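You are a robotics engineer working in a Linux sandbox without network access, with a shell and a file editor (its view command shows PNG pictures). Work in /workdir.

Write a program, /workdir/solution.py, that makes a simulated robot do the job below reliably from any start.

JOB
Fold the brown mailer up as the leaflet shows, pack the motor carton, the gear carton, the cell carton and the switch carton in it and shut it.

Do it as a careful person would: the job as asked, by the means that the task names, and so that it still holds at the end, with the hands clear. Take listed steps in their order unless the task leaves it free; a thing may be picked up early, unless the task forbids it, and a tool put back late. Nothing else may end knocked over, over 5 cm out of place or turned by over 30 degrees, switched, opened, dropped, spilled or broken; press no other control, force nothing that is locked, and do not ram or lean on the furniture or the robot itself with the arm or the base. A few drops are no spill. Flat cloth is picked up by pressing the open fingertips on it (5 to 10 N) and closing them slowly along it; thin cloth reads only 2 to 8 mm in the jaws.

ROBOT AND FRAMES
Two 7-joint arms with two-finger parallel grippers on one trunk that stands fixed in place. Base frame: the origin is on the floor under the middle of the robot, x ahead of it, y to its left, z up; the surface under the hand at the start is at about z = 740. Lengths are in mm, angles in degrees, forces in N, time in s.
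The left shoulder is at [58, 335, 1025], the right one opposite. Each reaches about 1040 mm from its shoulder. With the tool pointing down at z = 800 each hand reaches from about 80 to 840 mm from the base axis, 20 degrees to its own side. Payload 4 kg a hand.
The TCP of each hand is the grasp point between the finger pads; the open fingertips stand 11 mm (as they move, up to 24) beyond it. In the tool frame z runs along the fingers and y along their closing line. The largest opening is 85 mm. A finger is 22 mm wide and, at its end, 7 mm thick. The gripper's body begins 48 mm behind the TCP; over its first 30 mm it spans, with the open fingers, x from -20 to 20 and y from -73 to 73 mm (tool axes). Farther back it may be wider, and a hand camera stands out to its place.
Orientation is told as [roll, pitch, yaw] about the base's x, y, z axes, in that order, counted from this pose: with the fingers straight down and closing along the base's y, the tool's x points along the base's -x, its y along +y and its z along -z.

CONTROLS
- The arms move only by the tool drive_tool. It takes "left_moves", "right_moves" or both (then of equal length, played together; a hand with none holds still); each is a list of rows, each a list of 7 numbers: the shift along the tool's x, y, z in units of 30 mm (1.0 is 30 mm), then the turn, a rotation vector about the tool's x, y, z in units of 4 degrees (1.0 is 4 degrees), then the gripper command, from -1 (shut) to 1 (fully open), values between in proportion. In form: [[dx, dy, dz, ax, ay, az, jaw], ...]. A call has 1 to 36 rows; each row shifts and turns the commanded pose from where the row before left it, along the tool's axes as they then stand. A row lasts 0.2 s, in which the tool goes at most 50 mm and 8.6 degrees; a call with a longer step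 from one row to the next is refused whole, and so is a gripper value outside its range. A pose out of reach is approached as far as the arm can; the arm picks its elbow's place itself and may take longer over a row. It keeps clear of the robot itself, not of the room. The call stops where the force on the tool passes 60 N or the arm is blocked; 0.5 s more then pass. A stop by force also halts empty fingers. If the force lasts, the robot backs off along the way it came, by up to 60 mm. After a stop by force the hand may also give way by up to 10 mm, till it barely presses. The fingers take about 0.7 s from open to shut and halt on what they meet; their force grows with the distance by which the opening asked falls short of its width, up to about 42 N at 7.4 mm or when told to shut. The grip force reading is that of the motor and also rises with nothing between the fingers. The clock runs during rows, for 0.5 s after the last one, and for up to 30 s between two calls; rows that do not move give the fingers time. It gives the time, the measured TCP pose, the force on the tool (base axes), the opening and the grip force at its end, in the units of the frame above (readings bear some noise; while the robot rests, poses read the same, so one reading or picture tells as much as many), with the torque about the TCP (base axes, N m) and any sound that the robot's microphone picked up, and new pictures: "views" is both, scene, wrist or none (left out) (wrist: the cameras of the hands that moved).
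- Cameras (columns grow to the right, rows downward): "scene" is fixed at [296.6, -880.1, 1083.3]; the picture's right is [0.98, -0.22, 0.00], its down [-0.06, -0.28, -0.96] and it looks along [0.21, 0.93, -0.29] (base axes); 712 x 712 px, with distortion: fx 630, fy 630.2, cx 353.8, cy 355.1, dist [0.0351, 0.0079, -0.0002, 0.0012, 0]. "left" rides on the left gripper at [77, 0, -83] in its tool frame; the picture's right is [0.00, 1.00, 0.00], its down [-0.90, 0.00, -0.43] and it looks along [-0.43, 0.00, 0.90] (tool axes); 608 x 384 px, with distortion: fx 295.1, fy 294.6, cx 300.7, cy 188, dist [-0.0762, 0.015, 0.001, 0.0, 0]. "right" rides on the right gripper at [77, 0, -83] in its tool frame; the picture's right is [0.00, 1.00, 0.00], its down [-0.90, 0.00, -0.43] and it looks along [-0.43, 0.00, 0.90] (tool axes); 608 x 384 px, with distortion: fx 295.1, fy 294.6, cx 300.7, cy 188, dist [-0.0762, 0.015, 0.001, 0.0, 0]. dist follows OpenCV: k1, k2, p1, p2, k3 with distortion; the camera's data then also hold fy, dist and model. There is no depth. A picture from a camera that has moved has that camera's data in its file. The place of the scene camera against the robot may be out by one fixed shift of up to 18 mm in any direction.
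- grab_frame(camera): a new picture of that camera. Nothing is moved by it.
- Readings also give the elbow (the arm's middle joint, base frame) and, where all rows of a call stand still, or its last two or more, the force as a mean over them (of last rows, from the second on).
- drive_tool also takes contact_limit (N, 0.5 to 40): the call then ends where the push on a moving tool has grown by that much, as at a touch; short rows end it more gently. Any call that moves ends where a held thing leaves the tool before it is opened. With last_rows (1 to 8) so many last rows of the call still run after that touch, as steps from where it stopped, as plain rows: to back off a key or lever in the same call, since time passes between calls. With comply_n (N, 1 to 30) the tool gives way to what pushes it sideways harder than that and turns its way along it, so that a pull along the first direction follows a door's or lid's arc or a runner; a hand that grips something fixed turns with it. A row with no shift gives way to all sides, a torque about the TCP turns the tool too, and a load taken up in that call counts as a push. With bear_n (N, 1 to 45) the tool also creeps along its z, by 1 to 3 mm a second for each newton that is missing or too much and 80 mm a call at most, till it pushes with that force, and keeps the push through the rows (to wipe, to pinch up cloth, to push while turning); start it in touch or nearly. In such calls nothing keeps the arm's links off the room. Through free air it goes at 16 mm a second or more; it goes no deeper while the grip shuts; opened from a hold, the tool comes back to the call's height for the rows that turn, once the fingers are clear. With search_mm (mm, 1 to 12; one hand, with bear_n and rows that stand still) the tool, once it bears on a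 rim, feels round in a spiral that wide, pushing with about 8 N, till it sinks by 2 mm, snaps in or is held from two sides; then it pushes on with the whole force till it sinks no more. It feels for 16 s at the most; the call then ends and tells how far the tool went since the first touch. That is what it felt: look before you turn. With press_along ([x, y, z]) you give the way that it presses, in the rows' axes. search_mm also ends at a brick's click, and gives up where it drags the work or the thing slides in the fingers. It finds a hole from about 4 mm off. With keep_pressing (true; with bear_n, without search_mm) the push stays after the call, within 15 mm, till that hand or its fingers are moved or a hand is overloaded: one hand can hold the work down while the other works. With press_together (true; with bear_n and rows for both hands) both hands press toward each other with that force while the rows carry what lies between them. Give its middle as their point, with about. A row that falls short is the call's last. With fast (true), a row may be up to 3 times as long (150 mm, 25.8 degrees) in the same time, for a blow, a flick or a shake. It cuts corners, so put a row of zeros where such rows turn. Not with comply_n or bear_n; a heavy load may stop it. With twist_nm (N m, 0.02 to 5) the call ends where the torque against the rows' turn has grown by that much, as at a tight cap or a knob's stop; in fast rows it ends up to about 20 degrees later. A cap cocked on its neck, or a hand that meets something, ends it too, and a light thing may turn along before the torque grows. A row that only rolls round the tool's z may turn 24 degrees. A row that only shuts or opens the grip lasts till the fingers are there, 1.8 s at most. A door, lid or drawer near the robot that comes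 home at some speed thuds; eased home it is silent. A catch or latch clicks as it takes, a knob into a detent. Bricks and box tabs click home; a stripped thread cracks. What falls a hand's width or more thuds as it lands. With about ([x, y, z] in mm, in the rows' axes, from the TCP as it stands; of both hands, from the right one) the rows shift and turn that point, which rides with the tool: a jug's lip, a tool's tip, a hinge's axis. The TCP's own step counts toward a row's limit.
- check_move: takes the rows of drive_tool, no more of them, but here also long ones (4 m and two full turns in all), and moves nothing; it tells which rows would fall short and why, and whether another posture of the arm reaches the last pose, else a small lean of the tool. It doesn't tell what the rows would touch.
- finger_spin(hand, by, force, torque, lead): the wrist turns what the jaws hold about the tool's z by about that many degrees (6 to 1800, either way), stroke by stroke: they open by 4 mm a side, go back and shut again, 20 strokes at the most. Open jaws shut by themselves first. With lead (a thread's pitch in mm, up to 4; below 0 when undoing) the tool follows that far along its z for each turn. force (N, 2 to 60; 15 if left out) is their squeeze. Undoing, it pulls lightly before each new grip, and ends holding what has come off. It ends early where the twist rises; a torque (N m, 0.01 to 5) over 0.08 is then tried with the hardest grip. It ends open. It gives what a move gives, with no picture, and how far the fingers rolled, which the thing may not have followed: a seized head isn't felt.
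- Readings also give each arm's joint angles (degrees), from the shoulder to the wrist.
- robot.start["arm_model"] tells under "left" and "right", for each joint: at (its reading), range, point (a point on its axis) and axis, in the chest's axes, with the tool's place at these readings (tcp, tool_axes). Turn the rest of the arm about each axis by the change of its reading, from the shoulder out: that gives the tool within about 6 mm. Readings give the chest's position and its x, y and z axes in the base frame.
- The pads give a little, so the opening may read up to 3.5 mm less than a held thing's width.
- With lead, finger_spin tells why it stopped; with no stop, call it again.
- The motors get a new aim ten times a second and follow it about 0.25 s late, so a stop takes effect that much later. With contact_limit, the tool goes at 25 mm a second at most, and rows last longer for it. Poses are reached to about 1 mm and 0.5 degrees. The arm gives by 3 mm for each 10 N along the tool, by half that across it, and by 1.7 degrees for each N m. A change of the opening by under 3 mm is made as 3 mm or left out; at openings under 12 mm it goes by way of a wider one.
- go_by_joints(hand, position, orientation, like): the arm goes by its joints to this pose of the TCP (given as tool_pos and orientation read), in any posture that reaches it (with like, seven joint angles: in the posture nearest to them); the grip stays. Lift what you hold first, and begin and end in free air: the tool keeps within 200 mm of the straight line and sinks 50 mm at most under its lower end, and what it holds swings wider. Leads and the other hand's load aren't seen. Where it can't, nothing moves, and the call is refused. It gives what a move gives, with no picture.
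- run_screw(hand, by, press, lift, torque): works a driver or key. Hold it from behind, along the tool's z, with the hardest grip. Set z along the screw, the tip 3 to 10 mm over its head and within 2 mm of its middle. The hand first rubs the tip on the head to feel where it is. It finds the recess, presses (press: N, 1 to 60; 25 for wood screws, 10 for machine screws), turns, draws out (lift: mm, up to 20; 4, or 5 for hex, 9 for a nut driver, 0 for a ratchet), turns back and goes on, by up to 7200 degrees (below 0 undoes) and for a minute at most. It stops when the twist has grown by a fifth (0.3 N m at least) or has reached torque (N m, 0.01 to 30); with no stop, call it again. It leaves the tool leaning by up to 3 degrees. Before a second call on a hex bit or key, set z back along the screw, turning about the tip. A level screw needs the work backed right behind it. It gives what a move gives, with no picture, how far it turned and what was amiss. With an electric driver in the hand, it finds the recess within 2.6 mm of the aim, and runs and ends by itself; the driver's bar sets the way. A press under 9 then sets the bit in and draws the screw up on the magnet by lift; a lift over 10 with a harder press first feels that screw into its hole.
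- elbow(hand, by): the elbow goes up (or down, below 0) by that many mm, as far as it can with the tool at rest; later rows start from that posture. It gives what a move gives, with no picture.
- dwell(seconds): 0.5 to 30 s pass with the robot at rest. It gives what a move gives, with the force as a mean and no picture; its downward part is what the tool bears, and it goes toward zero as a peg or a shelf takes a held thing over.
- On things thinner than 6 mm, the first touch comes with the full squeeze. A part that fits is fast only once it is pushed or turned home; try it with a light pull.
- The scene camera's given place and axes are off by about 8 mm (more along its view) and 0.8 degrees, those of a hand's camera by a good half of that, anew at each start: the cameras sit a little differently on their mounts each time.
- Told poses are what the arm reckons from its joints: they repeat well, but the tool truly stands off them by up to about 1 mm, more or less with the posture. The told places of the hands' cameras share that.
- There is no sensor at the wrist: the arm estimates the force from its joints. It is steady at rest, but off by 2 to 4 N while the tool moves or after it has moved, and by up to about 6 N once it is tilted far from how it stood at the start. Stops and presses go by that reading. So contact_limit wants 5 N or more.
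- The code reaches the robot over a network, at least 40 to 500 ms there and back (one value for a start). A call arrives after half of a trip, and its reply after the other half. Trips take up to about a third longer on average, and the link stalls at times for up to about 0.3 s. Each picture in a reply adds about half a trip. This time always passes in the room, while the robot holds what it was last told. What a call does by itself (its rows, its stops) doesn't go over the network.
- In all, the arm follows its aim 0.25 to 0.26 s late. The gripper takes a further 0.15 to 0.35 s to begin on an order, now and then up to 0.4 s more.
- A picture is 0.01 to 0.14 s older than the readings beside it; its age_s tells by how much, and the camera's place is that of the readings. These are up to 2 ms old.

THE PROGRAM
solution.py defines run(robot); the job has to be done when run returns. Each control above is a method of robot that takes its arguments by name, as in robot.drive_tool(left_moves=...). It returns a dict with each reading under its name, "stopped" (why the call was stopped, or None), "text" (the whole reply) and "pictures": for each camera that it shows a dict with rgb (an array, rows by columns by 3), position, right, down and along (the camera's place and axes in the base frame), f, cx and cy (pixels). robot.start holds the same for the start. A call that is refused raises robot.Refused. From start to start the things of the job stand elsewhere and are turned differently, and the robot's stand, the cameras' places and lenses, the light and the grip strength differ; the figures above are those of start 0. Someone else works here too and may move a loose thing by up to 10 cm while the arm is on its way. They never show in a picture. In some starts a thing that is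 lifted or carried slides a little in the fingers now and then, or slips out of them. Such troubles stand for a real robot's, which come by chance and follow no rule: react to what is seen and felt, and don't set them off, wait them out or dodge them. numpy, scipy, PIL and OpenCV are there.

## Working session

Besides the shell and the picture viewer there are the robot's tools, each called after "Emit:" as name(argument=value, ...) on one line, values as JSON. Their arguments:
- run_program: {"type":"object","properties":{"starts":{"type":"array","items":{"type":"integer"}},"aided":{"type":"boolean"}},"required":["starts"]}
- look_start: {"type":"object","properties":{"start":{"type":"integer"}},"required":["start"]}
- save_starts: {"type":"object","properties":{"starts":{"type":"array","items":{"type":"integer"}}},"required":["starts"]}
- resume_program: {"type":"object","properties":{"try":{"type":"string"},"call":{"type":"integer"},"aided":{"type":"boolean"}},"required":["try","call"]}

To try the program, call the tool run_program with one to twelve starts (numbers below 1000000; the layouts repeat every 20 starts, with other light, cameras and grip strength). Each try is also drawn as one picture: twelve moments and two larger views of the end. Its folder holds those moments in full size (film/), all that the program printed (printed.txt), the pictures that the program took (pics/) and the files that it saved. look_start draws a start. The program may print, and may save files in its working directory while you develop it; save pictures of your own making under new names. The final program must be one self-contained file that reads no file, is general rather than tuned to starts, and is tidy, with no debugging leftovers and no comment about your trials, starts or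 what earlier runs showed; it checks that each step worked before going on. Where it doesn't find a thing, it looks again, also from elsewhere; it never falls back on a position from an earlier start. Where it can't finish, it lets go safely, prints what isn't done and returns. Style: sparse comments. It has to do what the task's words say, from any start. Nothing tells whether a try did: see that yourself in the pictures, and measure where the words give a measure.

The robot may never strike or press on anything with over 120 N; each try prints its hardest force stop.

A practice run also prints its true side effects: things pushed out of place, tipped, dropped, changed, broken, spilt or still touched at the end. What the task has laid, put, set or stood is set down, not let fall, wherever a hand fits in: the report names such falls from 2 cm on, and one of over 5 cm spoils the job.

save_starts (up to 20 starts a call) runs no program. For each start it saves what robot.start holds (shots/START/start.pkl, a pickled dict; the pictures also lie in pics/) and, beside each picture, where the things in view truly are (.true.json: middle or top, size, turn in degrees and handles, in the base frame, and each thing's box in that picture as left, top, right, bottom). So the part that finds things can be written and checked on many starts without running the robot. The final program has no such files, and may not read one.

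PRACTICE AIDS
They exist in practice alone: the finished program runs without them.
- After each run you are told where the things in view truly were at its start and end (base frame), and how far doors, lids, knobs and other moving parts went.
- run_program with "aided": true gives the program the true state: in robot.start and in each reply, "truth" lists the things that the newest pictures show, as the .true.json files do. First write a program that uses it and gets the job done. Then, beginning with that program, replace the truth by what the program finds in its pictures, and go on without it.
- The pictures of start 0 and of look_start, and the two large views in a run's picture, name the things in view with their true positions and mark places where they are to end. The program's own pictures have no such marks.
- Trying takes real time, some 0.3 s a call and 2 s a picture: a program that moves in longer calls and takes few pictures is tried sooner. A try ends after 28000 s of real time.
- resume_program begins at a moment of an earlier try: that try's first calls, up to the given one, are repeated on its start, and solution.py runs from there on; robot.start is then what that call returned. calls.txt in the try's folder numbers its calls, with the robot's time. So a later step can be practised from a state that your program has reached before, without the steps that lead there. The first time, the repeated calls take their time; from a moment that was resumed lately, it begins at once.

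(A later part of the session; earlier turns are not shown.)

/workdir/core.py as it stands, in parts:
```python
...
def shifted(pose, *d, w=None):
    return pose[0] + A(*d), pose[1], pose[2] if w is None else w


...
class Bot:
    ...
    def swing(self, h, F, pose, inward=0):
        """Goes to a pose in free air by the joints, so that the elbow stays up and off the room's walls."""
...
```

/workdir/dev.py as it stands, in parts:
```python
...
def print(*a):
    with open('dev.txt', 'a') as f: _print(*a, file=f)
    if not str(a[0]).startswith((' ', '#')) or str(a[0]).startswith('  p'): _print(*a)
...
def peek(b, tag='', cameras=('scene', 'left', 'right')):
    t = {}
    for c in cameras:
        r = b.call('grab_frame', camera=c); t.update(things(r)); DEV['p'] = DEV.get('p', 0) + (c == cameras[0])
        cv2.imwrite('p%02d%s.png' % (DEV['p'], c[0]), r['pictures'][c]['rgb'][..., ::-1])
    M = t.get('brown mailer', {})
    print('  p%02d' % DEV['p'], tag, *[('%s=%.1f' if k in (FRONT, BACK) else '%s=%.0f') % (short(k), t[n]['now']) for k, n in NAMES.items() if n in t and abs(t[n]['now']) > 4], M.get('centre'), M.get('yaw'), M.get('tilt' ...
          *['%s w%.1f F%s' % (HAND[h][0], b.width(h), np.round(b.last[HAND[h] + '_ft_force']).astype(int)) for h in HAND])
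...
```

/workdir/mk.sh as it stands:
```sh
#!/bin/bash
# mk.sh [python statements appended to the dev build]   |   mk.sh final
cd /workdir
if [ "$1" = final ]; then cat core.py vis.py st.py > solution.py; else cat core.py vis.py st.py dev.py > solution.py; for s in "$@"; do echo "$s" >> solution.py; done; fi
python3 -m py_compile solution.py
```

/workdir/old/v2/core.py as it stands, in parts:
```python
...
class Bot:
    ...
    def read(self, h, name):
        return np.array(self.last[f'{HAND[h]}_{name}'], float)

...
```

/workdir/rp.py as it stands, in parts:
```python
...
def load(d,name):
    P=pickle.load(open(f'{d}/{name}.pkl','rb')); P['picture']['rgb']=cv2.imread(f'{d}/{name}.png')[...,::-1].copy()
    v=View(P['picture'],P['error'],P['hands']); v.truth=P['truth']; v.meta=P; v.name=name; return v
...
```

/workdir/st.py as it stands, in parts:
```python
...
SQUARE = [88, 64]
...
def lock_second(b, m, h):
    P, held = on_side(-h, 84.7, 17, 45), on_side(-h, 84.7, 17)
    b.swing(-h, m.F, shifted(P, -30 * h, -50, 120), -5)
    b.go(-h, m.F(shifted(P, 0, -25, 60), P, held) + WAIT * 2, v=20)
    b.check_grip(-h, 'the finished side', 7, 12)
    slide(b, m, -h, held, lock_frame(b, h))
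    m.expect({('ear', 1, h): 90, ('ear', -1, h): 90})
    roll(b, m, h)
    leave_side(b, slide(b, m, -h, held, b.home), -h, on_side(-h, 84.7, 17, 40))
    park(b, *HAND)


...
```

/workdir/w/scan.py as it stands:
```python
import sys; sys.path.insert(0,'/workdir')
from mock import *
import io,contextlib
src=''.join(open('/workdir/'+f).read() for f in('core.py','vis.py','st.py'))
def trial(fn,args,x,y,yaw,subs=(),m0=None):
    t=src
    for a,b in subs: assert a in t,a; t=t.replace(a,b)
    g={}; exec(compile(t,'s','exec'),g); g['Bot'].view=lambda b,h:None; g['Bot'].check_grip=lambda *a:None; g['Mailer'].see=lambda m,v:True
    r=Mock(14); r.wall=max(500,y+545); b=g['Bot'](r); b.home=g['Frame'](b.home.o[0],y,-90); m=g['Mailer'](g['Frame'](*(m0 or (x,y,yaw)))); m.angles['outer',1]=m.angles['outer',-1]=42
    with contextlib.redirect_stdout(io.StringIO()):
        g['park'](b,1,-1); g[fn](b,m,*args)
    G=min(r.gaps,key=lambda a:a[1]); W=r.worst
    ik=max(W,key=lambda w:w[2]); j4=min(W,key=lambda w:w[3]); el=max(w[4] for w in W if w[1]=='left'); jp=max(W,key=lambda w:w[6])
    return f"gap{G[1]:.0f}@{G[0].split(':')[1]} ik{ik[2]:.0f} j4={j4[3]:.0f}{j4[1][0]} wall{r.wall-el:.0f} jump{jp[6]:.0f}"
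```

```bash
cd /workdir && python3 - <<'E'
s=open('st.py').read()
a="b.swing(-h, m.F, shifted(P, -30 * h, -50, 120), -5)"
assert a in s
s=s.replace(a,"b.swing(-h, m.F, shifted(P, -30 * h, -50, 120), -15)")
open('st.py','w').write(s)
E
cd w && sed -i 's/j4={j4\[3\]:.0f}{j4\[1\]\[0\]}/j4={j4[3]:.0f}{j4[1][0]}@{j4[0].split(":")[1]}/; s/return f"gap/return f"""gap/; s/jump{jp\[6\]:.0f}"$/jump{jp[6]:.0f}"""/' scan.py && cat > s4.py <<'E'
from scan import *
L=pickle.load(open('lay.pkl','rb'))
print([(n,*map(round,L[n]['brown mailer']['centre'][:2]),round(L[n]['brown mailer']['yaw'])) for n in range(20)])
for y,m0 in((75,(520,105,-140)),(75,(520,140,-160)),(75,(520,140,-120)),(-45,(520,-140,-116)),(-45,(520,-140,-60)),(75,(520,140,-20)),(-45,(520,-140,-160))):
    print(y,m0,trial('crease_walls',(),520,y,-95,m0=m0))
E
python3 s4.py; cat ../core.py ../vis.py ../st.py | sed -n '634,668p' | cat -n | sed 's/^ *\([0-9]*\)/\1+633/' | cut -c1-150
```

```text
[(0, 524, -4, -126), (1, 527, -27, -115), (2, 507, 44, -103), (3, 568, -26, -25), (4, 422, 76, -144), (5, 549, 6, -104), (6, 524, 138, -69), (7, 430, 14, -162), (8, 525, -145, 19), (9, 423, 130, -59), (10, 491, -98, -72), (11, 434, 18, -114), (12, 503, 5, -49), (13, 342, 44, -61), (14, 558, -33, -95), (15, 491, 114, -72), (16, 476, 5, -77), (17, 387, 61, -74), (18, 530, -79, -109), (19, 356, -63, -68)]
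75 (520, 105, -140) gap155@638 ik0 j4=6r@667 wall198 jump18
75 (520, 140, -160) gap155@638 ik0 j4=6r@667 wall77 jump26
75 (520, 140, -120) gap155@638 ik0 j4=6r@667 wall246 jump18
-45 (520, -140, -116) gap147@644 ik12 j4=2l@634 wall164 jump56
-45 (520, -140, -60) gap155@638 ik0 j4=24l@667 wall156 jump16
75 (520, 140, -20) gap134@665 ik0 j4=20r@638 wall226 jump19
-45 (520, -140, -160) gap155@638 ik0 j4=21l@638 wall159 jump19
1+633	    b.go({h: F(edge(0, 178, 30)), -h: F(shifted(B, 0, 0, 40))})
2+633	    press(b, F, -h, B, (0, -6))
3+633	    m.expect({FRONT: 25, BACK: 0})
4+633	    b.go(h, F(edge(0, 178, 5), edge(0, 178, -3.2)) + WAIT + F(edge(0, 163, -3.2)) + WAIT, v=9)
5+633	    b.go(h, F(*[edge(a, 163 + a / 40, -1) for a in (2, 6, 12, 20, 30, 40, 50, 60, 70, 78)]), v=31)
6+633	    b.go(h, F(edge(76, 195), edge(55, 215), shifted(under(22, 196, 85), 0, 0, 50), under(22, 196, 85)))
7+633	    b.go(h, F(under(30, 170, 85), under(40, 169, 70), under(50, 169, 48), under(58, 169, 30), under(64, 169, 16),
8+633	              on_arc(h, 62, 77)) + WAIT * 3, v=10)
9+633	    b.check_grip(h, 'the front wall', 1.5, 5)
10+633	    b.go(h, F(on_arc(h, 48, 72), on_arc(h, 32, 68)), v=25)
11+633	    b.go(-h, b.by(-h, 0, 0, 30) + b.by(-h, 0, 0, 100) + b.home(shifted(parked(-h), 0, 0, -60)))
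12+633	
13+633	
14+633	def crease_walls(b, m):
15+633	    """Carries the blank by its front wall, folds the floor over the back crease and lays it down at home."""
16+633	    h = 1 if m.F.yaw > -118 else -1
17+633	    if m.angles[FRONT] > 30:
18+633	        hold_front(b, m.F, h, 60, 58, 0)
19+633	    else:
20+633	        lift_front(b, m, h)
21+633	    yaw, B, held = -90 - 35 * h, presser(-h, 20), on_arc(h, 32, 68)
22+633	    x, y, _ = A(np.clip(m.F.place((0, 60, 0))[0] - 20, 400, 450), b.home.o[1], 0) - rz(yaw) @ A(0, 45, 0)
23+633	    G = Frame(x, y, yaw)
24+633	
25+633	    def arc(*rows):
26+633	        return [on_arc(h, *row) for row in rows]
27+633	
28+633	    b.go(h, [E(shifted(held, 0, 0, 40))[0] for E in m.F.toward(G, 7)] + G(held), v=30, turn=6)
29+633	    m.F = G
30+633	    b.check_grip(h, 'the front wall', 1.5, 5)
31+633	    b.swing(-h, G, shifted(presser(-h, 0), -60 * h, 0, 150), 0)
32+633	    press(b, G, -h, B)
33+633	    b.go(h, G(*arc((48, 72), (60, 76), (70, 80, 1), (78, 86, 2), (86, 92, 4), (93, 96, 6))))
34+633	    b.go(-h, b.by(-h, 0, 0, 18) + G(shifted(B, 0, 12, 40), shifted(presser(-h, 0), -110 * h, 20, 170)), v=30)
35+633	    b.go(h, G(*arc((102, 100, 6), (112, 105, 6), (122, 110, 5), (131, 115, 3), (139, 119, 1), (146, 122))))
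```

```bash
cd /workdir && sed -i 's/- 20, 400, 450)/- 20, 400, 442)/' st.py && cat > t.py <<'E'
_square = square
def square(b, m, h):
    SQUARE[:] = ((88, 64), (88, 70), (86.5, 64))[int(abs(b.robot.start['right_tool_pos'][0]) * 10) % 3]
    _square(b, m, h)
    peek(b, 'square %s' % SQUARE)
E
./mk.sh "$(cat t.py)"
```

```text
(no output)
```

Emit:
run_program(starts=[51,52,53,55,56,57,58,59,66,67], aided=true)

```text
start 51: the program ran to its end; ended at 822 s after 307 calls; force stops 0; side effects: none; picture: runs/046_start51/film.png
truly, at the start (base frame, mm): brown mailer middle [434.0, 18.0, 741.0], turned -114.0 degrees; motor carton middle [468.0, 342.0, 755.0], turned 104.0 degrees; brown mailer inside top [438.0, 16.0, 743.0], turned -114.0 degrees; gear carton middle [514.0, -375.0, 754.0], turned -84.0 degrees; cell carton middle [427.0, -384.0, 753.0], turned -89.0 degrees; switch carton middle [385.0, 315.0, 753.0], turned 108.0 degrees; brown mailer right lid wing middle [550.0, -141.0, 741.0], turned to 0.0 degrees (shut 90.0, open 0.0); brown mailer right back ear middle [467.0, -117.0, 741.0], turned to 0.0 degrees (shut 90.0, open 0.0); brown mailer right inner wall middle [361.0, -148.0, 741.0], turned to 0.0 degrees (shut 90.0, open 0.0); white kit tray middle [471.0, -379.0, 745.0], turned -84.0 degrees; brown mailer right wall top middle [374.0, -119.0, 741.0], turned to 0.0 degrees (shut 90.0, open 0.0); brown mailer right outer wall middle [387.0, -90.0, 741.0], turned to -0.0 degrees (shut 90.0, open 0.0); brown mailer lid middle [589.0, -51.0, 741.0], turned to -0.0 degrees (shut 90.0, open 0.0); brown mailer back wall middle [513.0, -17.0, 741.0], turned to -0.0 degrees (shut 90.0, open 0.0); brown mailer tuck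 flap middle [662.0, -83.0, 741.0], turned to -0.0 degrees (shut 90.0, open 0.0); brown mailer left outer wall middle [482.0, 125.0, 741.0], turned to -0.0 degrees (shut 90.0, open 0.0)
truly, at the end (base frame, mm): white kit tray middle [471.0, -379.0, 745.0], turned -84.0 degrees; white kit tray middle [427.0, 329.0, 745.0], turned 108.0 degrees; brown mailer left wall top middle [473.0, 57.0, 800.0], turned to 87.4 degrees (shut 90.0, open 0.0); brown mailer right wall top middle [467.0, -113.0, 800.0], turned to 86.6 degrees (shut 90.0, open 0.0); brown mailer left outer wall middle [473.0, 60.0, 771.0], turned to 89.5 degrees (shut 90.0, open 0.0); brown mailer right outer wall middle [467.0, -117.0, 771.0], turned to 89.5 degrees (shut 90.0, open 0.0); brown mailer left lid wing middle [473.0, 49.0, 777.0], turned to 88.9 degrees (shut 90.0, open 0.0); brown mailer right lid wing middle [467.0, -105.0, 777.0], turned to 88.9 degrees (shut 90.0, open 0.0); brown mailer left inner wall middle [473.0, 53.0, 771.0], turned to 91.9 degrees (shut 90.0, open 0.0); brown mailer right inner wall middle [467.0, -109.0, 771.0], turned to 92.7 degrees (shut 90.0, open 0.0); red lead middle [603.0, 450.0, 743.0]; brown mailer lid middle [471.0, -28.0, 799.0], turned to 89.7 degrees (shut 90.0, open 0.0); brown mailer tuck flap middle [416.0, -26.0, 772.0], turned to 89.9 degrees (shut 90.0, open 0.0); brown mailer front wall middle [413.0, -26.0, 770.0], turned to 89.2 degrees (shut 90.0, open 0.0); red plug middle [713.0, 424.0, 746.0], turned -90.0 degrees; brown mailer back wall middle [526.0, -30.0, 771.0], turned to 91.1 degrees (shut 90.0, open 0.0)
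truly, parts that move: brown mailer right lid wing turns from 90 (shut) to 0 (open) degrees: 0 at the start, -1.7 to 118.8 on the way, 88.9 at the end; brown mailer right back ear turns from 90 (shut) to 0 (open) degrees: 0 at the start, -1.3 to 135.4 on the way, 89.5 at the end; brown mailer right inner wall turns from 90 (shut) to 0 (open) degrees: 0 at the start, 0 to 100.9 on the way, 92.7 at the end; brown mailer right wall top turns from 90 (shut) to 0 (open) degrees: 0 at the start, 0 to 98.8 on the way, 86.6 at the end; brown mailer right outer wall turns from 90 (shut) to 0 (open) degrees: -0 at the start, -2.9 to 93.3 on the way, 89.5 at the end; brown mailer lid turns from 90 (shut) to 0 (open) degrees: -0 at the start, -11.5 to 89.7 on the way, 89.7 at the end; brown mailer back wall turns from 90 (shut) to 0 (open) degrees: -0 at the start, -0.1 to 138.9 on the way, 91.1 at the end; brown mailer tuck flap turns from 90 (shut) to 0 (open) degrees: -0 at the start, -0 to 104.6 on the way, 89.9 at the end
  p01 square [86.5, 64] fw=87.0 bw=90.6 lbe=90 lfe=90 low=38 [487.0, -44.0, 742.0] -78.0  r w62.9 F[ 2 -1  0] l w3.1 F[-1  0  1]
The mailer is folded, packed and shut.
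end t 822.2 calls 307 clicks 4

start 52: the program ran to its end; ended at 798 s after 307 calls; force stops 0; side effects: none; picture: runs/046_start52/film.png
truly, at the start (base frame, mm): brown mailer middle [503.0, 5.0, 741.0], turned -49.0 degrees; motor carton middle [468.0, 359.0, 755.0], turned -36.0 degrees; brown mailer inside top [506.0, 8.0, 743.0], turned -49.0 degrees; gear carton middle [547.0, -259.0, 754.0], turned -55.0 degrees; cell carton middle [474.0, -309.0, 753.0], turned -60.0 degrees; switch carton middle [514.0, 433.0, 753.0], turned -32.0 degrees; brown mailer left lid wing middle [566.0, 191.0, 741.0], turned to 0.0 degrees (shut 90.0, open 0.0); brown mailer left back ear middle [493.0, 143.0, 741.0], turned to 0.0 degrees (shut 90.0, open 0.0); white kit tray middle [491.0, 396.0, 745.0], turned -32.0 degrees; white kit tray middle [511.0, -284.0, 745.0], turned -56.0 degrees; brown mailer left inner wall middle [383.0, 141.0, 741.0], turned to 0.0 degrees (shut 90.0, open 0.0); brown mailer right front ear middle [512.0, -133.0, 741.0], turned to -0.0 degrees (shut 90.0, open 0.0); brown mailer left wall top middle [404.0, 117.0, 741.0], turned to 0.0 degrees (shut 90.0, open 0.0); brown mailer left outer wall middle [425.0, 93.0, 741.0], turned to -0.0 degrees (shut 90.0, open 0.0); brown mailer right inner wall middle [623.0, -131.0, 741.0], turned to 0.0 degrees (shut 90.0, open 0.0); brown mailer right wall top middle [602.0, -107.0, 741.0], turned to 0.0 degrees (shut 90.0, open 0.0)
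truly, at the end (base frame, mm): brown mailer middle [473.0, 46.0, 741.0], turned -91.0 degrees; white kit tray middle [491.0, 396.0, 745.0], turned -32.0 degrees; white kit tray middle [511.0, -284.0, 745.0], turned -56.0 degrees; brown mailer right wall top middle [472.0, -40.0, 800.0], turned to 85.2 degrees (shut 90.0, open 0.0); brown mailer left wall top middle [474.0, 131.0, 800.0], turned to 82.9 degrees (shut 90.0, open 0.0); brown mailer right outer wall middle [472.0, -43.0, 771.0], turned to 89.5 degrees (shut 90.0, open 0.0); brown mailer right lid wing middle [472.0, -32.0, 777.0], turned to 88.9 degrees (shut 90.0, open 0.0); brown mailer right inner wall middle [472.0, -36.0, 772.0], turned to 94.0 degrees (shut 90.0, open 0.0); brown mailer left outer wall middle [474.0, 134.0, 771.0], turned to 89.6 degrees (shut 90.0, open 0.0); brown mailer left lid wing middle [473.0, 123.0, 777.0], turned to 88.9 degrees (shut 90.0, open 0.0); brown mailer left inner wall middle [473.0, 127.0, 772.0], turned to 96.3 degrees (shut 90.0, open 0.0); brown mailer lid middle [473.0, 46.0, 798.0], turned to 90.3 degrees (shut 90.0, open 0.0); teal club t-shirt middle [720.0, -431.0, 772.0], its own corners (two of the hem, then the upper outer ends) [[715.0, -352.0, 741.0], [723.0, -424.0, 741.0], [621.0, -480.0, 741.0], [796.0, -376.0, 741.0]], the middle of its top edge [697.0, -514.0, 745.0], 20% lying open; brown mailer tuck flap middle [419.0, 46.0, 771.0], turned to 89.3 degrees (shut 90.0, open 0.0); brown mailer front wall middle [416.0, 46.0, 770.0], turned to 89.2 degrees (shut 90.0, open 0.0); brown mailer back wall middle [528.0, 45.0, 771.0], turned to 91.1 degrees (shut 90.0, open 0.0)
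truly, parts that move: brown mailer left lid wing turns from 90 (shut) to 0 (open) degrees: 0 at the start, -0.1 to 120 on the way, 88.9 at the end; brown mailer left back ear turns from 90 (shut) to 0 (open) degrees: 0 at the start, 0 to 130.2 on the way, 89.5 at the end; brown mailer left inner wall turns from 90 (shut) to 0 (open) degrees: 0 at the start, 0 to 100.6 on the way, 96.3 at the end; brown mailer right front ear turns from 90 (shut) to 0 (open) degrees: -0 at the start, -0 to 147.1 on the way, 89.5 at the end; brown mailer left wall top turns from 90 (shut) to 0 (open) degrees: 0 at the start, -0.1 to 98.9 on the way, 82.9 at the end; brown mailer left outer wall turns from 90 (shut) to 0 (open) degrees: -0 at the start, -0 to 93.2 on the way, 89.6 at the end; brown mailer right inner wall turns from 90 (shut) to 0 (open) degrees: 0 at the start, 0 to 100.8 on the way, 94 at the end; brown mailer right wall top turns from 90 (shut) to 0 (open) degrees: 0 at the start, 0 to 99 on the way, 85.2 at the end
  p01 square [86.5, 64] fw=88.3 bw=88.1 lbe=90 lfe=90 low=38 [486.0, -1.0, 742.0] -78.0  r w64.0 F[-2  1  1] l w2.6 F[-1 -1  3]
The mailer is folded, packed and shut.
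end t 798.4 calls 307 clicks 4

start 53: the program ran to its end; ended at 999 s after 352 calls; force stops 0; side effects: none; picture: runs/046_start53/film.png
truly, at the start (base frame, mm): brown mailer middle [342.0, 44.0, 741.0], turned -61.0 degrees; motor carton middle [379.0, 433.0, 755.0], turned 178.0 degrees; brown mailer inside top [346.0, 46.0, 743.0], turned -61.0 degrees; gear carton middle [406.0, -422.0, 754.0], turned -162.0 degrees; cell carton middle [379.0, -338.0, 753.0], turned -166.0 degrees; switch carton middle [382.0, 345.0, 753.0], turned -178.0 degrees; brown mailer left lid wing middle [443.0, 213.0, 741.0], turned to 0.0 degrees (shut 90.0, open 0.0); brown mailer tuck flap middle [560.0, 166.0, 741.0], turned to -0.0 degrees (shut 90.0, open 0.0); brown mailer lid middle [490.0, 126.0, 741.0], turned to -0.0 degrees (shut 90.0, open 0.0); brown mailer right inner wall middle [431.0, -115.0, 741.0], turned to 0.0 degrees (shut 90.0, open 0.0); brown mailer left back ear middle [362.0, 180.0, 741.0], turned to 0.0 degrees (shut 90.0, open 0.0); brown mailer right wall top middle [416.0, -87.0, 741.0], turned to 0.0 degrees (shut 90.0, open 0.0); brown mailer back wall middle [417.0, 85.0, 741.0], turned to -0.0 degrees (shut 90.0, open 0.0); brown mailer right back ear middle [470.0, -11.0, 741.0], turned to 0.0 degrees (shut 90.0, open 0.0); brown mailer right outer wall middle [400.0, -59.0, 741.0], turned to -0.0 degrees (shut 90.0, open 0.0); mailer leaflet middle [745.0, -34.0, 873.0], turned -102.0 degrees
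truly, at the end (base frame, mm): white kit tray middle [392.0, -380.0, 745.0], turned -162.0 degrees; white kit tray middle [381.0, 389.0, 745.0], turned -178.0 degrees; brown mailer right wall top middle [466.0, -82.0, 800.0], turned to 85.8 degrees (shut 90.0, open 0.0); brown mailer left wall top middle [468.0, 88.0, 800.0], turned to 89.3 degrees (shut 90.0, open 0.0); brown mailer right outer wall middle [466.0, -86.0, 771.0], turned to 89.5 degrees (shut 90.0, open 0.0); brown mailer left outer wall middle [468.0, 91.0, 771.0], turned to 89.5 degrees (shut 90.0, open 0.0); brown mailer left lid wing middle [468.0, 80.0, 777.0], turned to 88.9 degrees (shut 90.0, open 0.0); brown mailer right inner wall middle [466.0, -78.0, 772.0], turned to 93.5 degrees (shut 90.0, open 0.0); brown mailer left inner wall middle [468.0, 84.0, 771.0], turned to 90.0 degrees (shut 90.0, open 0.0); red lead middle [553.0, 500.0, 743.0]; teal club t-shirt middle [620.0, -531.0, 772.0], its own corners (two of the hem, then the upper outer ends) [[615.0, -452.0, 741.0], [623.0, -524.0, 741.0], [521.0, -580.0, 741.0], [696.0, -476.0, 741.0]], the middle of its top edge [597.0, -615.0, 745.0], 20% lying open; brown mailer lid middle [467.0, 3.0, 799.0], turned to 89.9 degrees (shut 90.0, open 0.0); red plug middle [663.0, 474.0, 746.0], turned -90.0 degrees; brown mailer tuck flap middle [413.0, 3.0, 772.0], turned to 89.7 degrees (shut 90.0, open 0.0); brown mailer back wall middle [523.0, 2.0, 771.0], turned to 91.1 degrees (shut 90.0, open 0.0); brown mailer front wall middle [410.0, 3.0, 770.0], turned to 89.2 degrees (shut 90.0, open 0.0)
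truly, parts that move: brown mailer left lid wing turns from 90 (shut) to 0 (open) degrees: 0 at the start, 0 to 120.2 on the way, 88.9 at the end; brown mailer tuck flap turns from 90 (shut) to 0 (open) degrees: -0 at the start, -0.1 to 108.2 on the way, 89.7 at the end; brown mailer lid turns from 90 (shut) to 0 (open) degrees: -0 at the start, -7.9 to 89.9 on the way, 89.9 at the end; brown mailer right inner wall turns from 90 (shut) to 0 (open) degrees: 0 at the start, -14.6 to 100.6 on the way, 93.5 at the end; brown mailer left back ear turns from 90 (shut) to 0 (open) degrees: 0 at the start, 0 to 131.9 on the way, 89.5 at the end; brown mailer right wall top turns from 90 (shut) to 0 (open) degrees: 0 at the start, -18.5 to 99 on the way, 85.8 at the end; brown mailer back wall turns from 90 (shut) to 0 (open) degrees: -0 at the start, -0 to 139.3 on the way, 91.1 at the end; brown mailer right back ear turns from 90 (shut) to 0 (open) degrees: 0 at the start, -2.1 to 138 on the way, 89.5 at the end
  p01 square [88, 64] fw=90.8 bw=89.1 lbe=90 lfe=90 low=39 [485.0, -45.0, 742.0] -78.0  r w64.0 F[0 0 0] l w2.8 F[-1  1  0]
The mailer is folded, packed and shut.
end t 998.8 calls 352 clicks 4

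start 55: the program ran to its end; ended at 840 s after 331 calls; force stops 0; side effects: none; picture: runs/046_start55/film.png
truly, at the start (base frame, mm): brown mailer middle [491.0, 114.0, 741.0], turned -72.0 degrees; motor carton middle [561.0, 456.0, 755.0], turned 82.0 degrees; brown mailer inside top [494.0, 116.0, 743.0], turned -72.0 degrees; gear carton middle [514.0, -218.0, 754.0], turned 32.0 degrees; cell carton middle [561.0, -292.0, 753.0], turned 28.0 degrees; switch carton middle [473.0, 462.0, 753.0], turned 86.0 degrees; brown mailer right inner wall middle [548.0, -58.0, 741.0], turned to 0.0 degrees (shut 90.0, open 0.0); brown mailer right wall top middle [538.0, -28.0, 741.0], turned to 0.0 degrees (shut 90.0, open 0.0); brown mailer right outer wall middle [528.0, 3.0, 741.0], turned to -0.0 degrees (shut 90.0, open 0.0); brown mailer right front ear middle [446.0, -16.0, 741.0], turned to -0.0 degrees (shut 90.0, open 0.0); brown mailer right back ear middle [605.0, 37.0, 741.0], turned to 0.0 degrees (shut 90.0, open 0.0); white kit tray middle [537.0, -255.0, 745.0], turned 32.0 degrees; brown mailer front wall middle [410.0, 87.0, 741.0], turned to 0.0 degrees (shut 90.0, open 0.0); brown mailer right lid wing middle [683.0, 75.0, 741.0], turned to 0.0 degrees (shut 90.0, open 0.0); brown mailer left inner wall middle [433.0, 287.0, 741.0], turned to 0.0 degrees (shut 90.0, open 0.0); brown mailer back wall middle [572.0, 142.0, 741.0], turned to -0.0 degrees (shut 90.0, open 0.0)
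truly, at the end (base frame, mm): brown mailer middle [471.0, 75.0, 741.0], turned -90.0 degrees; white kit tray middle [537.0, -255.0, 745.0], turned 32.0 degrees; white kit tray middle [517.0, 459.0, 745.0], turned 86.0 degrees; brown mailer right wall top middle [471.0, -10.0, 800.0], turned to 85.1 degrees (shut 90.0, open 0.0); brown mailer left wall top middle [472.0, 160.0, 800.0], turned to 87.8 degrees (shut 90.0, open 0.0); brown mailer right outer wall middle [471.0, -14.0, 771.0], turned to 89.5 degrees (shut 90.0, open 0.0); brown mailer right lid wing middle [471.0, -2.0, 777.0], turned to 88.9 degrees (shut 90.0, open 0.0); brown mailer right inner wall middle [471.0, -6.0, 772.0], turned to 94.2 degrees (shut 90.0, open 0.0); brown mailer left outer wall middle [472.0, 163.0, 771.0], turned to 89.5 degrees (shut 90.0, open 0.0); brown mailer left lid wing middle [472.0, 152.0, 777.0], turned to 88.9 degrees (shut 90.0, open 0.0); brown mailer left inner wall middle [472.0, 156.0, 771.0], turned to 91.5 degrees (shut 90.0, open 0.0); brown mailer lid middle [472.0, 75.0, 798.0], turned to 90.3 degrees (shut 90.0, open 0.0); brown mailer tuck flap middle [417.0, 75.0, 771.0], turned to 89.3 degrees (shut 90.0, open 0.0); brown mailer front wall middle [414.0, 75.0, 770.0], turned to 89.2 degrees (shut 90.0, open 0.0); brown mailer back wall middle [527.0, 75.0, 771.0], turned to 91.1 degrees (shut 90.0, open 0.0)
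truly, parts that move: brown mailer right inner wall turns from 90 (shut) to 0 (open) degrees: 0 at the start, 0 to 100.9 on the way, 94.2 at the end; brown mailer right wall top turns from 90 (shut) to 0 (open) degrees: 0 at the start, 0 to 98.9 on the way, 85.1 at the end; brown mailer right outer wall turns from 90 (shut) to 0 (open) degrees: -0 at the start, -2.6 to 93.2 on the way, 89.5 at the end; brown mailer right front ear turns from 90 (shut) to 0 (open) degrees: -0 at the start, -0 to 142.5 on the way, 89.5 at the end; brown mailer right back ear turns from 90 (shut) to 0 (open) degrees: 0 at the start, -1.4 to 130.5 on the way, 89.5 at the end; brown mailer front wall turns from 90 (shut) to 0 (open) degrees: 0 at the start, -21.4 to 107.5 on the way, 89.2 at the end; brown mailer right lid wing turns from 90 (shut) to 0 (open) degrees: 0 at the start, -1.8 to 119.9 on the way, 88.9 at the end; brown mailer left inner wall turns from 90 (shut) to 0 (open) degrees: 0 at the start, 0 to 100.7 on the way, 91.5 at the end
  p01 square [88, 70] fw=89.2 bw=89.5 lbe=90 lfe=90 low=38 [485.0, 27.0, 742.0] -78.0  r w70.5 F[0 0 0] l w2.9 F[0 0 1]
packing the motor carton: the motor carton is not in the left hand
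The mailer is folded, packed and shut.
end t 839.9 calls 331 clicks 4

start 56: the program ran to its end; ended at 844 s after 308 calls; force stops 0; side effects: none; picture: runs/046_start56/film.png
truly, at the start (base frame, mm): brown mailer middle [476.0, 5.0, 741.0], turned -77.0 degrees; motor carton middle [493.0, 456.0, 755.0], turned 173.0 degrees; brown mailer inside top [480.0, 6.0, 743.0], turned -77.0 degrees; gear carton middle [468.0, -333.0, 754.0], turned 129.0 degrees; cell carton middle [537.0, -278.0, 753.0], turned 125.0 degrees; switch carton middle [488.0, 368.0, 753.0], turned 177.0 degrees; brown mailer right inner wall middle [517.0, -172.0, 741.0], turned to 0.0 degrees (shut 90.0, open 0.0); brown mailer right wall top middle [510.0, -141.0, 741.0], turned to 0.0 degrees (shut 90.0, open 0.0); white kit tray middle [503.0, -306.0, 745.0], turned 129.0 degrees; brown mailer right outer wall middle [502.0, -109.0, 741.0], turned to -0.0 degrees (shut 90.0, open 0.0); brown mailer right front ear middle [419.0, -120.0, 741.0], turned to -0.0 degrees (shut 90.0, open 0.0); brown mailer right back ear middle [583.0, -83.0, 741.0], turned to 0.0 degrees (shut 90.0, open 0.0); brown mailer left inner wall middle [435.0, 182.0, 741.0], turned to 0.0 degrees (shut 90.0, open 0.0); brown mailer left wall top middle [443.0, 151.0, 741.0], turned to 0.0 degrees (shut 90.0, open 0.0); brown mailer front wall middle [393.0, -14.0, 741.0], turned to 0.0 degrees (shut 90.0, open 0.0); white kit tray middle [490.0, 412.0, 745.0], turned 177.0 degrees
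truly, at the end (base frame, mm): brown mailer middle [472.0, 42.0, 741.0], turned -90.0 degrees; white kit tray middle [503.0, -306.0, 745.0], turned 129.0 degrees; white kit tray middle [490.0, 412.0, 745.0], turned 177.0 degrees; brown mailer right wall top middle [472.0, -43.0, 800.0], turned to 86.5 degrees (shut 90.0, open 0.0); brown mailer left wall top middle [472.0, 127.0, 800.0], turned to 88.4 degrees (shut 90.0, open 0.0); brown mailer right outer wall middle [472.0, -47.0, 771.0], turned to 89.5 degrees (shut 90.0, open 0.0); brown mailer left outer wall middle [472.0, 130.0, 771.0], turned to 89.5 degrees (shut 90.0, open 0.0); brown mailer right lid wing middle [472.0, -35.0, 777.0], turned to 88.9 degrees (shut 90.0, open 0.0); brown mailer left lid wing middle [472.0, 119.0, 777.0], turned to 88.9 degrees (shut 90.0, open 0.0); brown mailer right inner wall middle [472.0, -39.0, 771.0], turned to 92.8 degrees (shut 90.0, open 0.0); brown mailer left inner wall middle [472.0, 123.0, 771.0], turned to 90.9 degrees (shut 90.0, open 0.0); brown mailer lid middle [473.0, 42.0, 798.0], turned to 90.1 degrees (shut 90.0, open 0.0); brown mailer tuck flap middle [418.0, 42.0, 772.0], turned to 89.5 degrees (shut 90.0, open 0.0); brown mailer front wall middle [415.0, 42.0, 770.0], turned to 89.3 degrees (shut 90.0, open 0.0); brown mailer back wall middle [528.0, 42.0, 771.0], turned to 91.1 degrees (shut 90.0, open 0.0); red lead middle [703.0, 550.0, 743.0]
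truly, parts that move: brown mailer right inner wall turns from 90 (shut) to 0 (open) degrees: 0 at the start, 0 to 98.4 on the way, 92.8 at the end; brown mailer right wall top turns from 90 (shut) to 0 (open) degrees: 0 at the start, 0 to 98.9 on the way, 86.5 at the end; brown mailer right outer wall turns from 90 (shut) to 0 (open) degrees: -0 at the start, -2.7 to 93.1 on the way, 89.5 at the end; brown mailer right front ear turns from 90 (shut) to 0 (open) degrees: -0 at the start, -0 to 142.1 on the way, 89.5 at the end; brown mailer right back ear turns from 90 (shut) to 0 (open) degrees: 0 at the start, -1.5 to 130.2 on the way, 89.5 at the end; brown mailer left inner wall turns from 90 (shut) to 0 (open) degrees: 0 at the start, 0 to 100.5 on the way, 90.9 at the end; brown mailer left wall top turns from 90 (shut) to 0 (open) degrees: 0 at the start, 0 to 98.4 on the way, 88.4 at the end; brown mailer front wall turns from 90 (shut) to 0 (open) degrees: 0 at the start, -22.4 to 107.4 on the way, 89.3 at the end
  p01 square [88, 70] fw=90.0 bw=90.4 lbe=90 lfe=90 low=39 [486.0, -7.0, 742.0] -78.0  r w69.3 F[-2  0  1] l w2.8 F[ 0  0 -2]
The mailer is folded, packed and shut.
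end t 844.2 calls 308 clicks 4

start 57: the program ran to its end; ended at 865 s after 307 calls; force stops 0; side effects: none; picture: runs/046_start57/film.png
truly, at the start (base frame, mm): brown mailer middle [387.0, 61.0, 741.0], turned -74.0 degrees; motor carton middle [511.0, 379.0, 755.0], turned 61.0 degrees; brown mailer inside top [390.0, 62.0, 743.0], turned -74.0 degrees; gear carton middle [357.0, -368.0, 754.0], turned 167.0 degrees; cell carton middle [376.0, -282.0, 753.0], turned 163.0 degrees; switch carton middle [432.0, 416.0, 753.0], turned 65.0 degrees; brown mailer left lid wing middle [523.0, 203.0, 741.0], turned to 0.0 degrees (shut 90.0, open 0.0); brown mailer left back ear middle [437.0, 190.0, 741.0], turned to 0.0 degrees (shut 90.0, open 0.0); brown mailer right inner wall middle [437.0, -113.0, 741.0], turned to 0.0 degrees (shut 90.0, open 0.0); brown mailer right wall top middle [428.0, -83.0, 741.0], turned to 0.0 degrees (shut 90.0, open 0.0); brown mailer right back ear middle [498.0, -21.0, 741.0], turned to 0.0 degrees (shut 90.0, open 0.0); brown mailer right outer wall middle [419.0, -52.0, 741.0], turned to -0.0 degrees (shut 90.0, open 0.0); brown mailer left wall top middle [345.0, 205.0, 741.0], turned to 0.0 degrees (shut 90.0, open 0.0); white kit tray middle [471.0, 397.0, 745.0], turned 65.0 degrees; brown mailer left inner wall middle [337.0, 236.0, 741.0], turned to 0.0 degrees (shut 90.0, open 0.0); brown mailer left outer wall middle [354.0, 174.0, 741.0], turned to -0.0 degrees (shut 90.0, open 0.0)
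truly, at the end (base frame, mm): brown mailer middle [470.0, 44.0, 741.0], turned -89.0 degrees; white kit tray middle [471.0, 397.0, 745.0], turned 65.0 degrees; white kit tray middle [367.0, -325.0, 745.0], turned 167.0 degrees; brown mailer right wall top middle [471.0, -41.0, 800.0], turned to 88.3 degrees (shut 90.0, open 0.0); brown mailer left wall top middle [469.0, 129.0, 800.0], turned to 87.8 degrees (shut 90.0, open 0.0); brown mailer right outer wall middle [471.0, -45.0, 771.0], turned to 89.5 degrees (shut 90.0, open 0.0); brown mailer right lid wing middle [471.0, -33.0, 777.0], turned to 88.9 degrees (shut 90.0, open 0.0); brown mailer right inner wall middle [471.0, -37.0, 771.0], turned to 91.0 degrees (shut 90.0, open 0.0); brown mailer left outer wall middle [469.0, 133.0, 771.0], turned to 89.5 degrees (shut 90.0, open 0.0); brown mailer left lid wing middle [469.0, 121.0, 777.0], turned to 88.9 degrees (shut 90.0, open 0.0); brown mailer left inner wall middle [469.0, 125.0, 771.0], turned to 91.5 degrees (shut 90.0, open 0.0); red lead middle [603.0, 550.0, 743.0]; brown mailer lid middle [471.0, 44.0, 799.0], turned to 89.8 degrees (shut 90.0, open 0.0); teal club t-shirt middle [670.0, -481.0, 772.0], its own corners (two of the hem, then the upper outer ends) [[665.0, -402.0, 741.0], [673.0, -474.0, 741.0], [571.0, -530.0, 741.0], [746.0, -426.0, 741.0]], the middle of its top edge [647.0, -565.0, 745.0], 20% lying open; brown mailer tuck flap middle [416.0, 43.0, 772.0], turned to 89.7 degrees (shut 90.0, open 0.0); brown mailer front wall middle [413.0, 43.0, 770.0], turned to 89.2 degrees (shut 90.0, open 0.0)
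truly, parts that move: brown mailer left lid wing turns from 90 (shut) to 0 (open) degrees: 0 at the start, -0.9 to 118.6 on the way, 88.9 at the end; brown mailer left back ear turns from 90 (shut) to 0 (open) degrees: 0 at the start, 0 to 131.8 on the way, 89.5 at the end; brown mailer right inner wall turns from 90 (shut) to 0 (open) degrees: 0 at the start, 0 to 100.8 on the way, 91 at the end; brown mailer right wall top turns from 90 (shut) to 0 (open) degrees: 0 at the start, 0 to 99.1 on the way, 88.3 at the end; brown mailer right back ear turns from 90 (shut) to 0 (open) degrees: 0 at the start, -1.6 to 130.4 on the way, 89.5 at the end; brown mailer right outer wall turns from 90 (shut) to 0 (open) degrees: -0 at the start, -2.7 to 93.3 on the way, 89.5 at the end; brown mailer left wall top turns from 90 (shut) to 0 (open) degrees: 0 at the start, 0 to 99.2 on the way, 87.8 at the end; brown mailer left inner wall turns from 90 (shut) to 0 (open) degrees: 0 at the start, 0 to 100.8 on the way, 91.5 at the end
  p01 square [88, 64] fw=89.2 bw=89.8 lbe=90 lfe=90 low=39 [485.0, -2.0, 742.0] -78.0  r w63.6 F[-4  1  0] l w2.9 F[-1  0  0]
The mailer is folded, packed and shut.
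end t 864.5 calls 307 clicks 4

start 58: the program ran to its end; ended at 822 s after 309 calls; force stops 0; side effects: none; picture: runs/046_start58/film.png
truly, at the start (base frame, mm): brown mailer middle [530.0, -79.0, 741.0], turned -109.0 degrees; motor carton middle [520.0, 336.0, 755.0], turned 168.0 degrees; brown mailer inside top [534.0, -81.0, 743.0], turned -109.0 degrees; gear carton middle [676.0, -391.0, 754.0], turned -108.0 degrees; cell carton middle [592.0, -364.0, 753.0], turned -112.0 degrees; switch carton middle [507.0, 249.0, 753.0], turned 172.0 degrees; white kit tray middle [513.0, 292.0, 745.0], turned 172.0 degrees; brown mailer left inner wall middle [591.0, 92.0, 741.0], turned to 0.0 degrees (shut 90.0, open 0.0); brown mailer left front ear middle [487.0, 52.0, 741.0], turned to -0.0 degrees (shut 90.0, open 0.0); brown mailer right inner wall middle [470.0, -251.0, 741.0], turned to 0.0 degrees (shut 90.0, open 0.0); white kit tray middle [634.0, -378.0, 745.0], turned -108.0 degrees; brown mailer left wall top middle [580.0, 62.0, 741.0], turned to 0.0 degrees (shut 90.0, open 0.0); brown mailer right wall top middle [480.0, -221.0, 741.0], turned to 0.0 degrees (shut 90.0, open 0.0); brown mailer right back ear middle [573.0, -211.0, 741.0], turned to 0.0 degrees (shut 90.0, open 0.0); brown mailer left outer wall middle [569.0, 31.0, 741.0], turned to -0.0 degrees (shut 90.0, open 0.0); brown mailer right outer wall middle [491.0, -190.0, 741.0], turned to -0.0 degrees (shut 90.0, open 0.0)
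truly, at the end (base frame, mm): brown mailer middle [469.0, -47.0, 741.0], turned -90.0 degrees; white kit tray middle [513.0, 292.0, 745.0], turned 172.0 degrees; brown mailer right wall top middle [469.0, -132.0, 800.0], turned to 87.7 degrees (shut 90.0, open 0.0); brown mailer left wall top middle [469.0, 38.0, 800.0], turned to 88.6 degrees (shut 90.0, open 0.0); white kit tray middle [634.0, -378.0, 745.0], turned -108.0 degrees; brown mailer right outer wall middle [469.0, -136.0, 771.0], turned to 89.5 degrees (shut 90.0, open 0.0); brown mailer right lid wing middle [469.0, -124.0, 777.0], turned to 88.9 degrees (shut 90.0, open 0.0); brown mailer left outer wall middle [469.0, 42.0, 771.0], turned to 89.5 degrees (shut 90.0, open 0.0); brown mailer right inner wall middle [469.0, -128.0, 771.0], turned to 91.6 degrees (shut 90.0, open 0.0); brown mailer left lid wing middle [469.0, 30.0, 777.0], turned to 88.9 degrees (shut 90.0, open 0.0); brown mailer left inner wall middle [469.0, 34.0, 771.0], turned to 90.7 degrees (shut 90.0, open 0.0); brown mailer lid middle [470.0, -47.0, 798.0], turned to 90.2 degrees (shut 90.0, open 0.0); brown mailer tuck flap middle [415.0, -47.0, 772.0], turned to 89.4 degrees (shut 90.0, open 0.0); brown mailer front wall middle [412.0, -47.0, 770.0], turned to 89.2 degrees (shut 90.0, open 0.0); brown mailer back wall middle [525.0, -47.0, 771.0], turned to 91.1 degrees (shut 90.0, open 0.0); red lead middle [703.0, 450.0, 743.0]
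truly, parts that move: brown mailer left inner wall turns from 90 (shut) to 0 (open) degrees: 0 at the start, 0 to 100.7 on the way, 90.7 at the end; brown mailer left front ear turns from 90 (shut) to 0 (open) degrees: -0 at the start, -0 to 143.9 on the way, 89.5 at the end; brown mailer right inner wall turns from 90 (shut) to 0 (open) degrees: 0 at the start, 0 to 100.7 on the way, 91.6 at the end; brown mailer left wall top turns from 90 (shut) to 0 (open) degrees: 0 at the start, 0 to 99.3 on the way, 88.6 at the end; brown mailer right wall top turns from 90 (shut) to 0 (open) degrees: 0 at the start, 0 to 99.1 on the way, 87.7 at the end; brown mailer right back ear turns from 90 (shut) to 0 (open) degrees: 0 at the start, -1.6 to 132.3 on the way, 89.5 at the end; brown mailer left outer wall turns from 90 (shut) to 0 (open) degrees: -0 at the start, -0 to 93.2 on the way, 89.5 at the end; brown mailer right outer wall turns from 90 (shut) to 0 (open) degrees: -0 at the start, -2.7 to 93.4 on the way, 89.5 at the end
  p01 square [88, 70] fw=89.5 bw=89.6 lbe=90 lfe=90 low=39 [485.0, -45.0, 742.0] -78.0  r w69.7 F[-3  2  2] l w2.9 F[ 3 -2  0]
The mailer is folded, packed and shut.
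end t 822.1 calls 309 clicks 4

start 59: the program ran to its end; ended at 837 s after 314 calls; force stops 0; side effects: none; picture: runs/046_start59/film.png
truly, at the start (base frame, mm): brown mailer middle [356.0, -63.0, 741.0], turned -68.0 degrees; motor carton middle [369.0, 284.0, 755.0], turned 118.0 degrees; brown mailer inside top [360.0, -61.0, 743.0], turned -68.0 degrees; gear carton middle [336.0, -443.0, 754.0], turned 161.0 degrees; cell carton middle [365.0, -360.0, 753.0], turned 157.0 degrees; switch carton middle [295.0, 238.0, 753.0], turned 122.0 degrees; brown mailer left lid wing middle [478.0, 92.0, 741.0], turned to 0.0 degrees (shut 90.0, open 0.0); brown mailer left back ear middle [393.0, 71.0, 741.0], turned to 0.0 degrees (shut 90.0, open 0.0); brown mailer lid middle [514.0, 1.0, 741.0], turned to -0.0 degrees (shut 90.0, open 0.0); brown mailer back wall middle [436.0, -31.0, 741.0], turned to -0.0 degrees (shut 90.0, open 0.0); brown mailer right inner wall middle [425.0, -231.0, 741.0], turned to 0.0 degrees (shut 90.0, open 0.0); brown mailer tuck flap middle [588.0, 31.0, 741.0], turned to -0.0 degrees (shut 90.0, open 0.0); white kit tray middle [350.0, -401.0, 745.0], turned 161.0 degrees; brown mailer right wall top middle [413.0, -202.0, 741.0], turned to 0.0 degrees (shut 90.0, open 0.0); brown mailer left outer wall middle [312.0, 46.0, 741.0], turned to -0.0 degrees (shut 90.0, open 0.0); brown mailer left wall top middle [300.0, 76.0, 741.0], turned to 0.0 degrees (shut 90.0, open 0.0)
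truly, at the end (base frame, mm): white kit tray middle [350.0, -402.0, 745.0], turned 161.0 degrees; brown mailer right wall top middle [469.0, -132.0, 800.0], turned to 86.2 degrees (shut 90.0, open 0.0); white kit tray middle [332.0, 261.0, 745.0], turned 122.0 degrees; brown mailer left wall top middle [471.0, 38.0, 800.0], turned to 86.3 degrees (shut 90.0, open 0.0); brown mailer right outer wall middle [469.0, -136.0, 771.0], turned to 89.5 degrees (shut 90.0, open 0.0); brown mailer left outer wall middle [471.0, 42.0, 771.0], turned to 89.5 degrees (shut 90.0, open 0.0); brown mailer right inner wall middle [469.0, -128.0, 771.0], turned to 93.1 degrees (shut 90.0, open 0.0); brown mailer left lid wing middle [471.0, 30.0, 777.0], turned to 88.9 degrees (shut 90.0, open 0.0); brown mailer left inner wall middle [471.0, 34.0, 771.0], turned to 93.0 degrees (shut 90.0, open 0.0); red lead middle [553.0, 450.0, 743.0]; teal club t-shirt middle [620.0, -581.0, 772.0], its own corners (two of the hem, then the upper outer ends) [[615.0, -502.0, 741.0], [623.0, -574.0, 741.0], [521.0, -630.0, 741.0], [696.0, -526.0, 741.0]], the middle of its top edge [597.0, -665.0, 745.0], 20% lying open; brown mailer lid middle [470.0, -47.0, 798.0], turned to 90.6 degrees (shut 90.0, open 0.0); red plug middle [663.0, 424.0, 746.0], turned -90.0 degrees; brown mailer tuck flap middle [416.0, -46.0, 771.0], turned to 89.0 degrees (shut 90.0, open 0.0); brown mailer front wall middle [413.0, -46.0, 770.0], turned to 89.4 degrees (shut 90.0, open 0.0); brown mailer back wall middle [526.0, -48.0, 771.0], turned to 91.0 degrees (shut 90.0, open 0.0)
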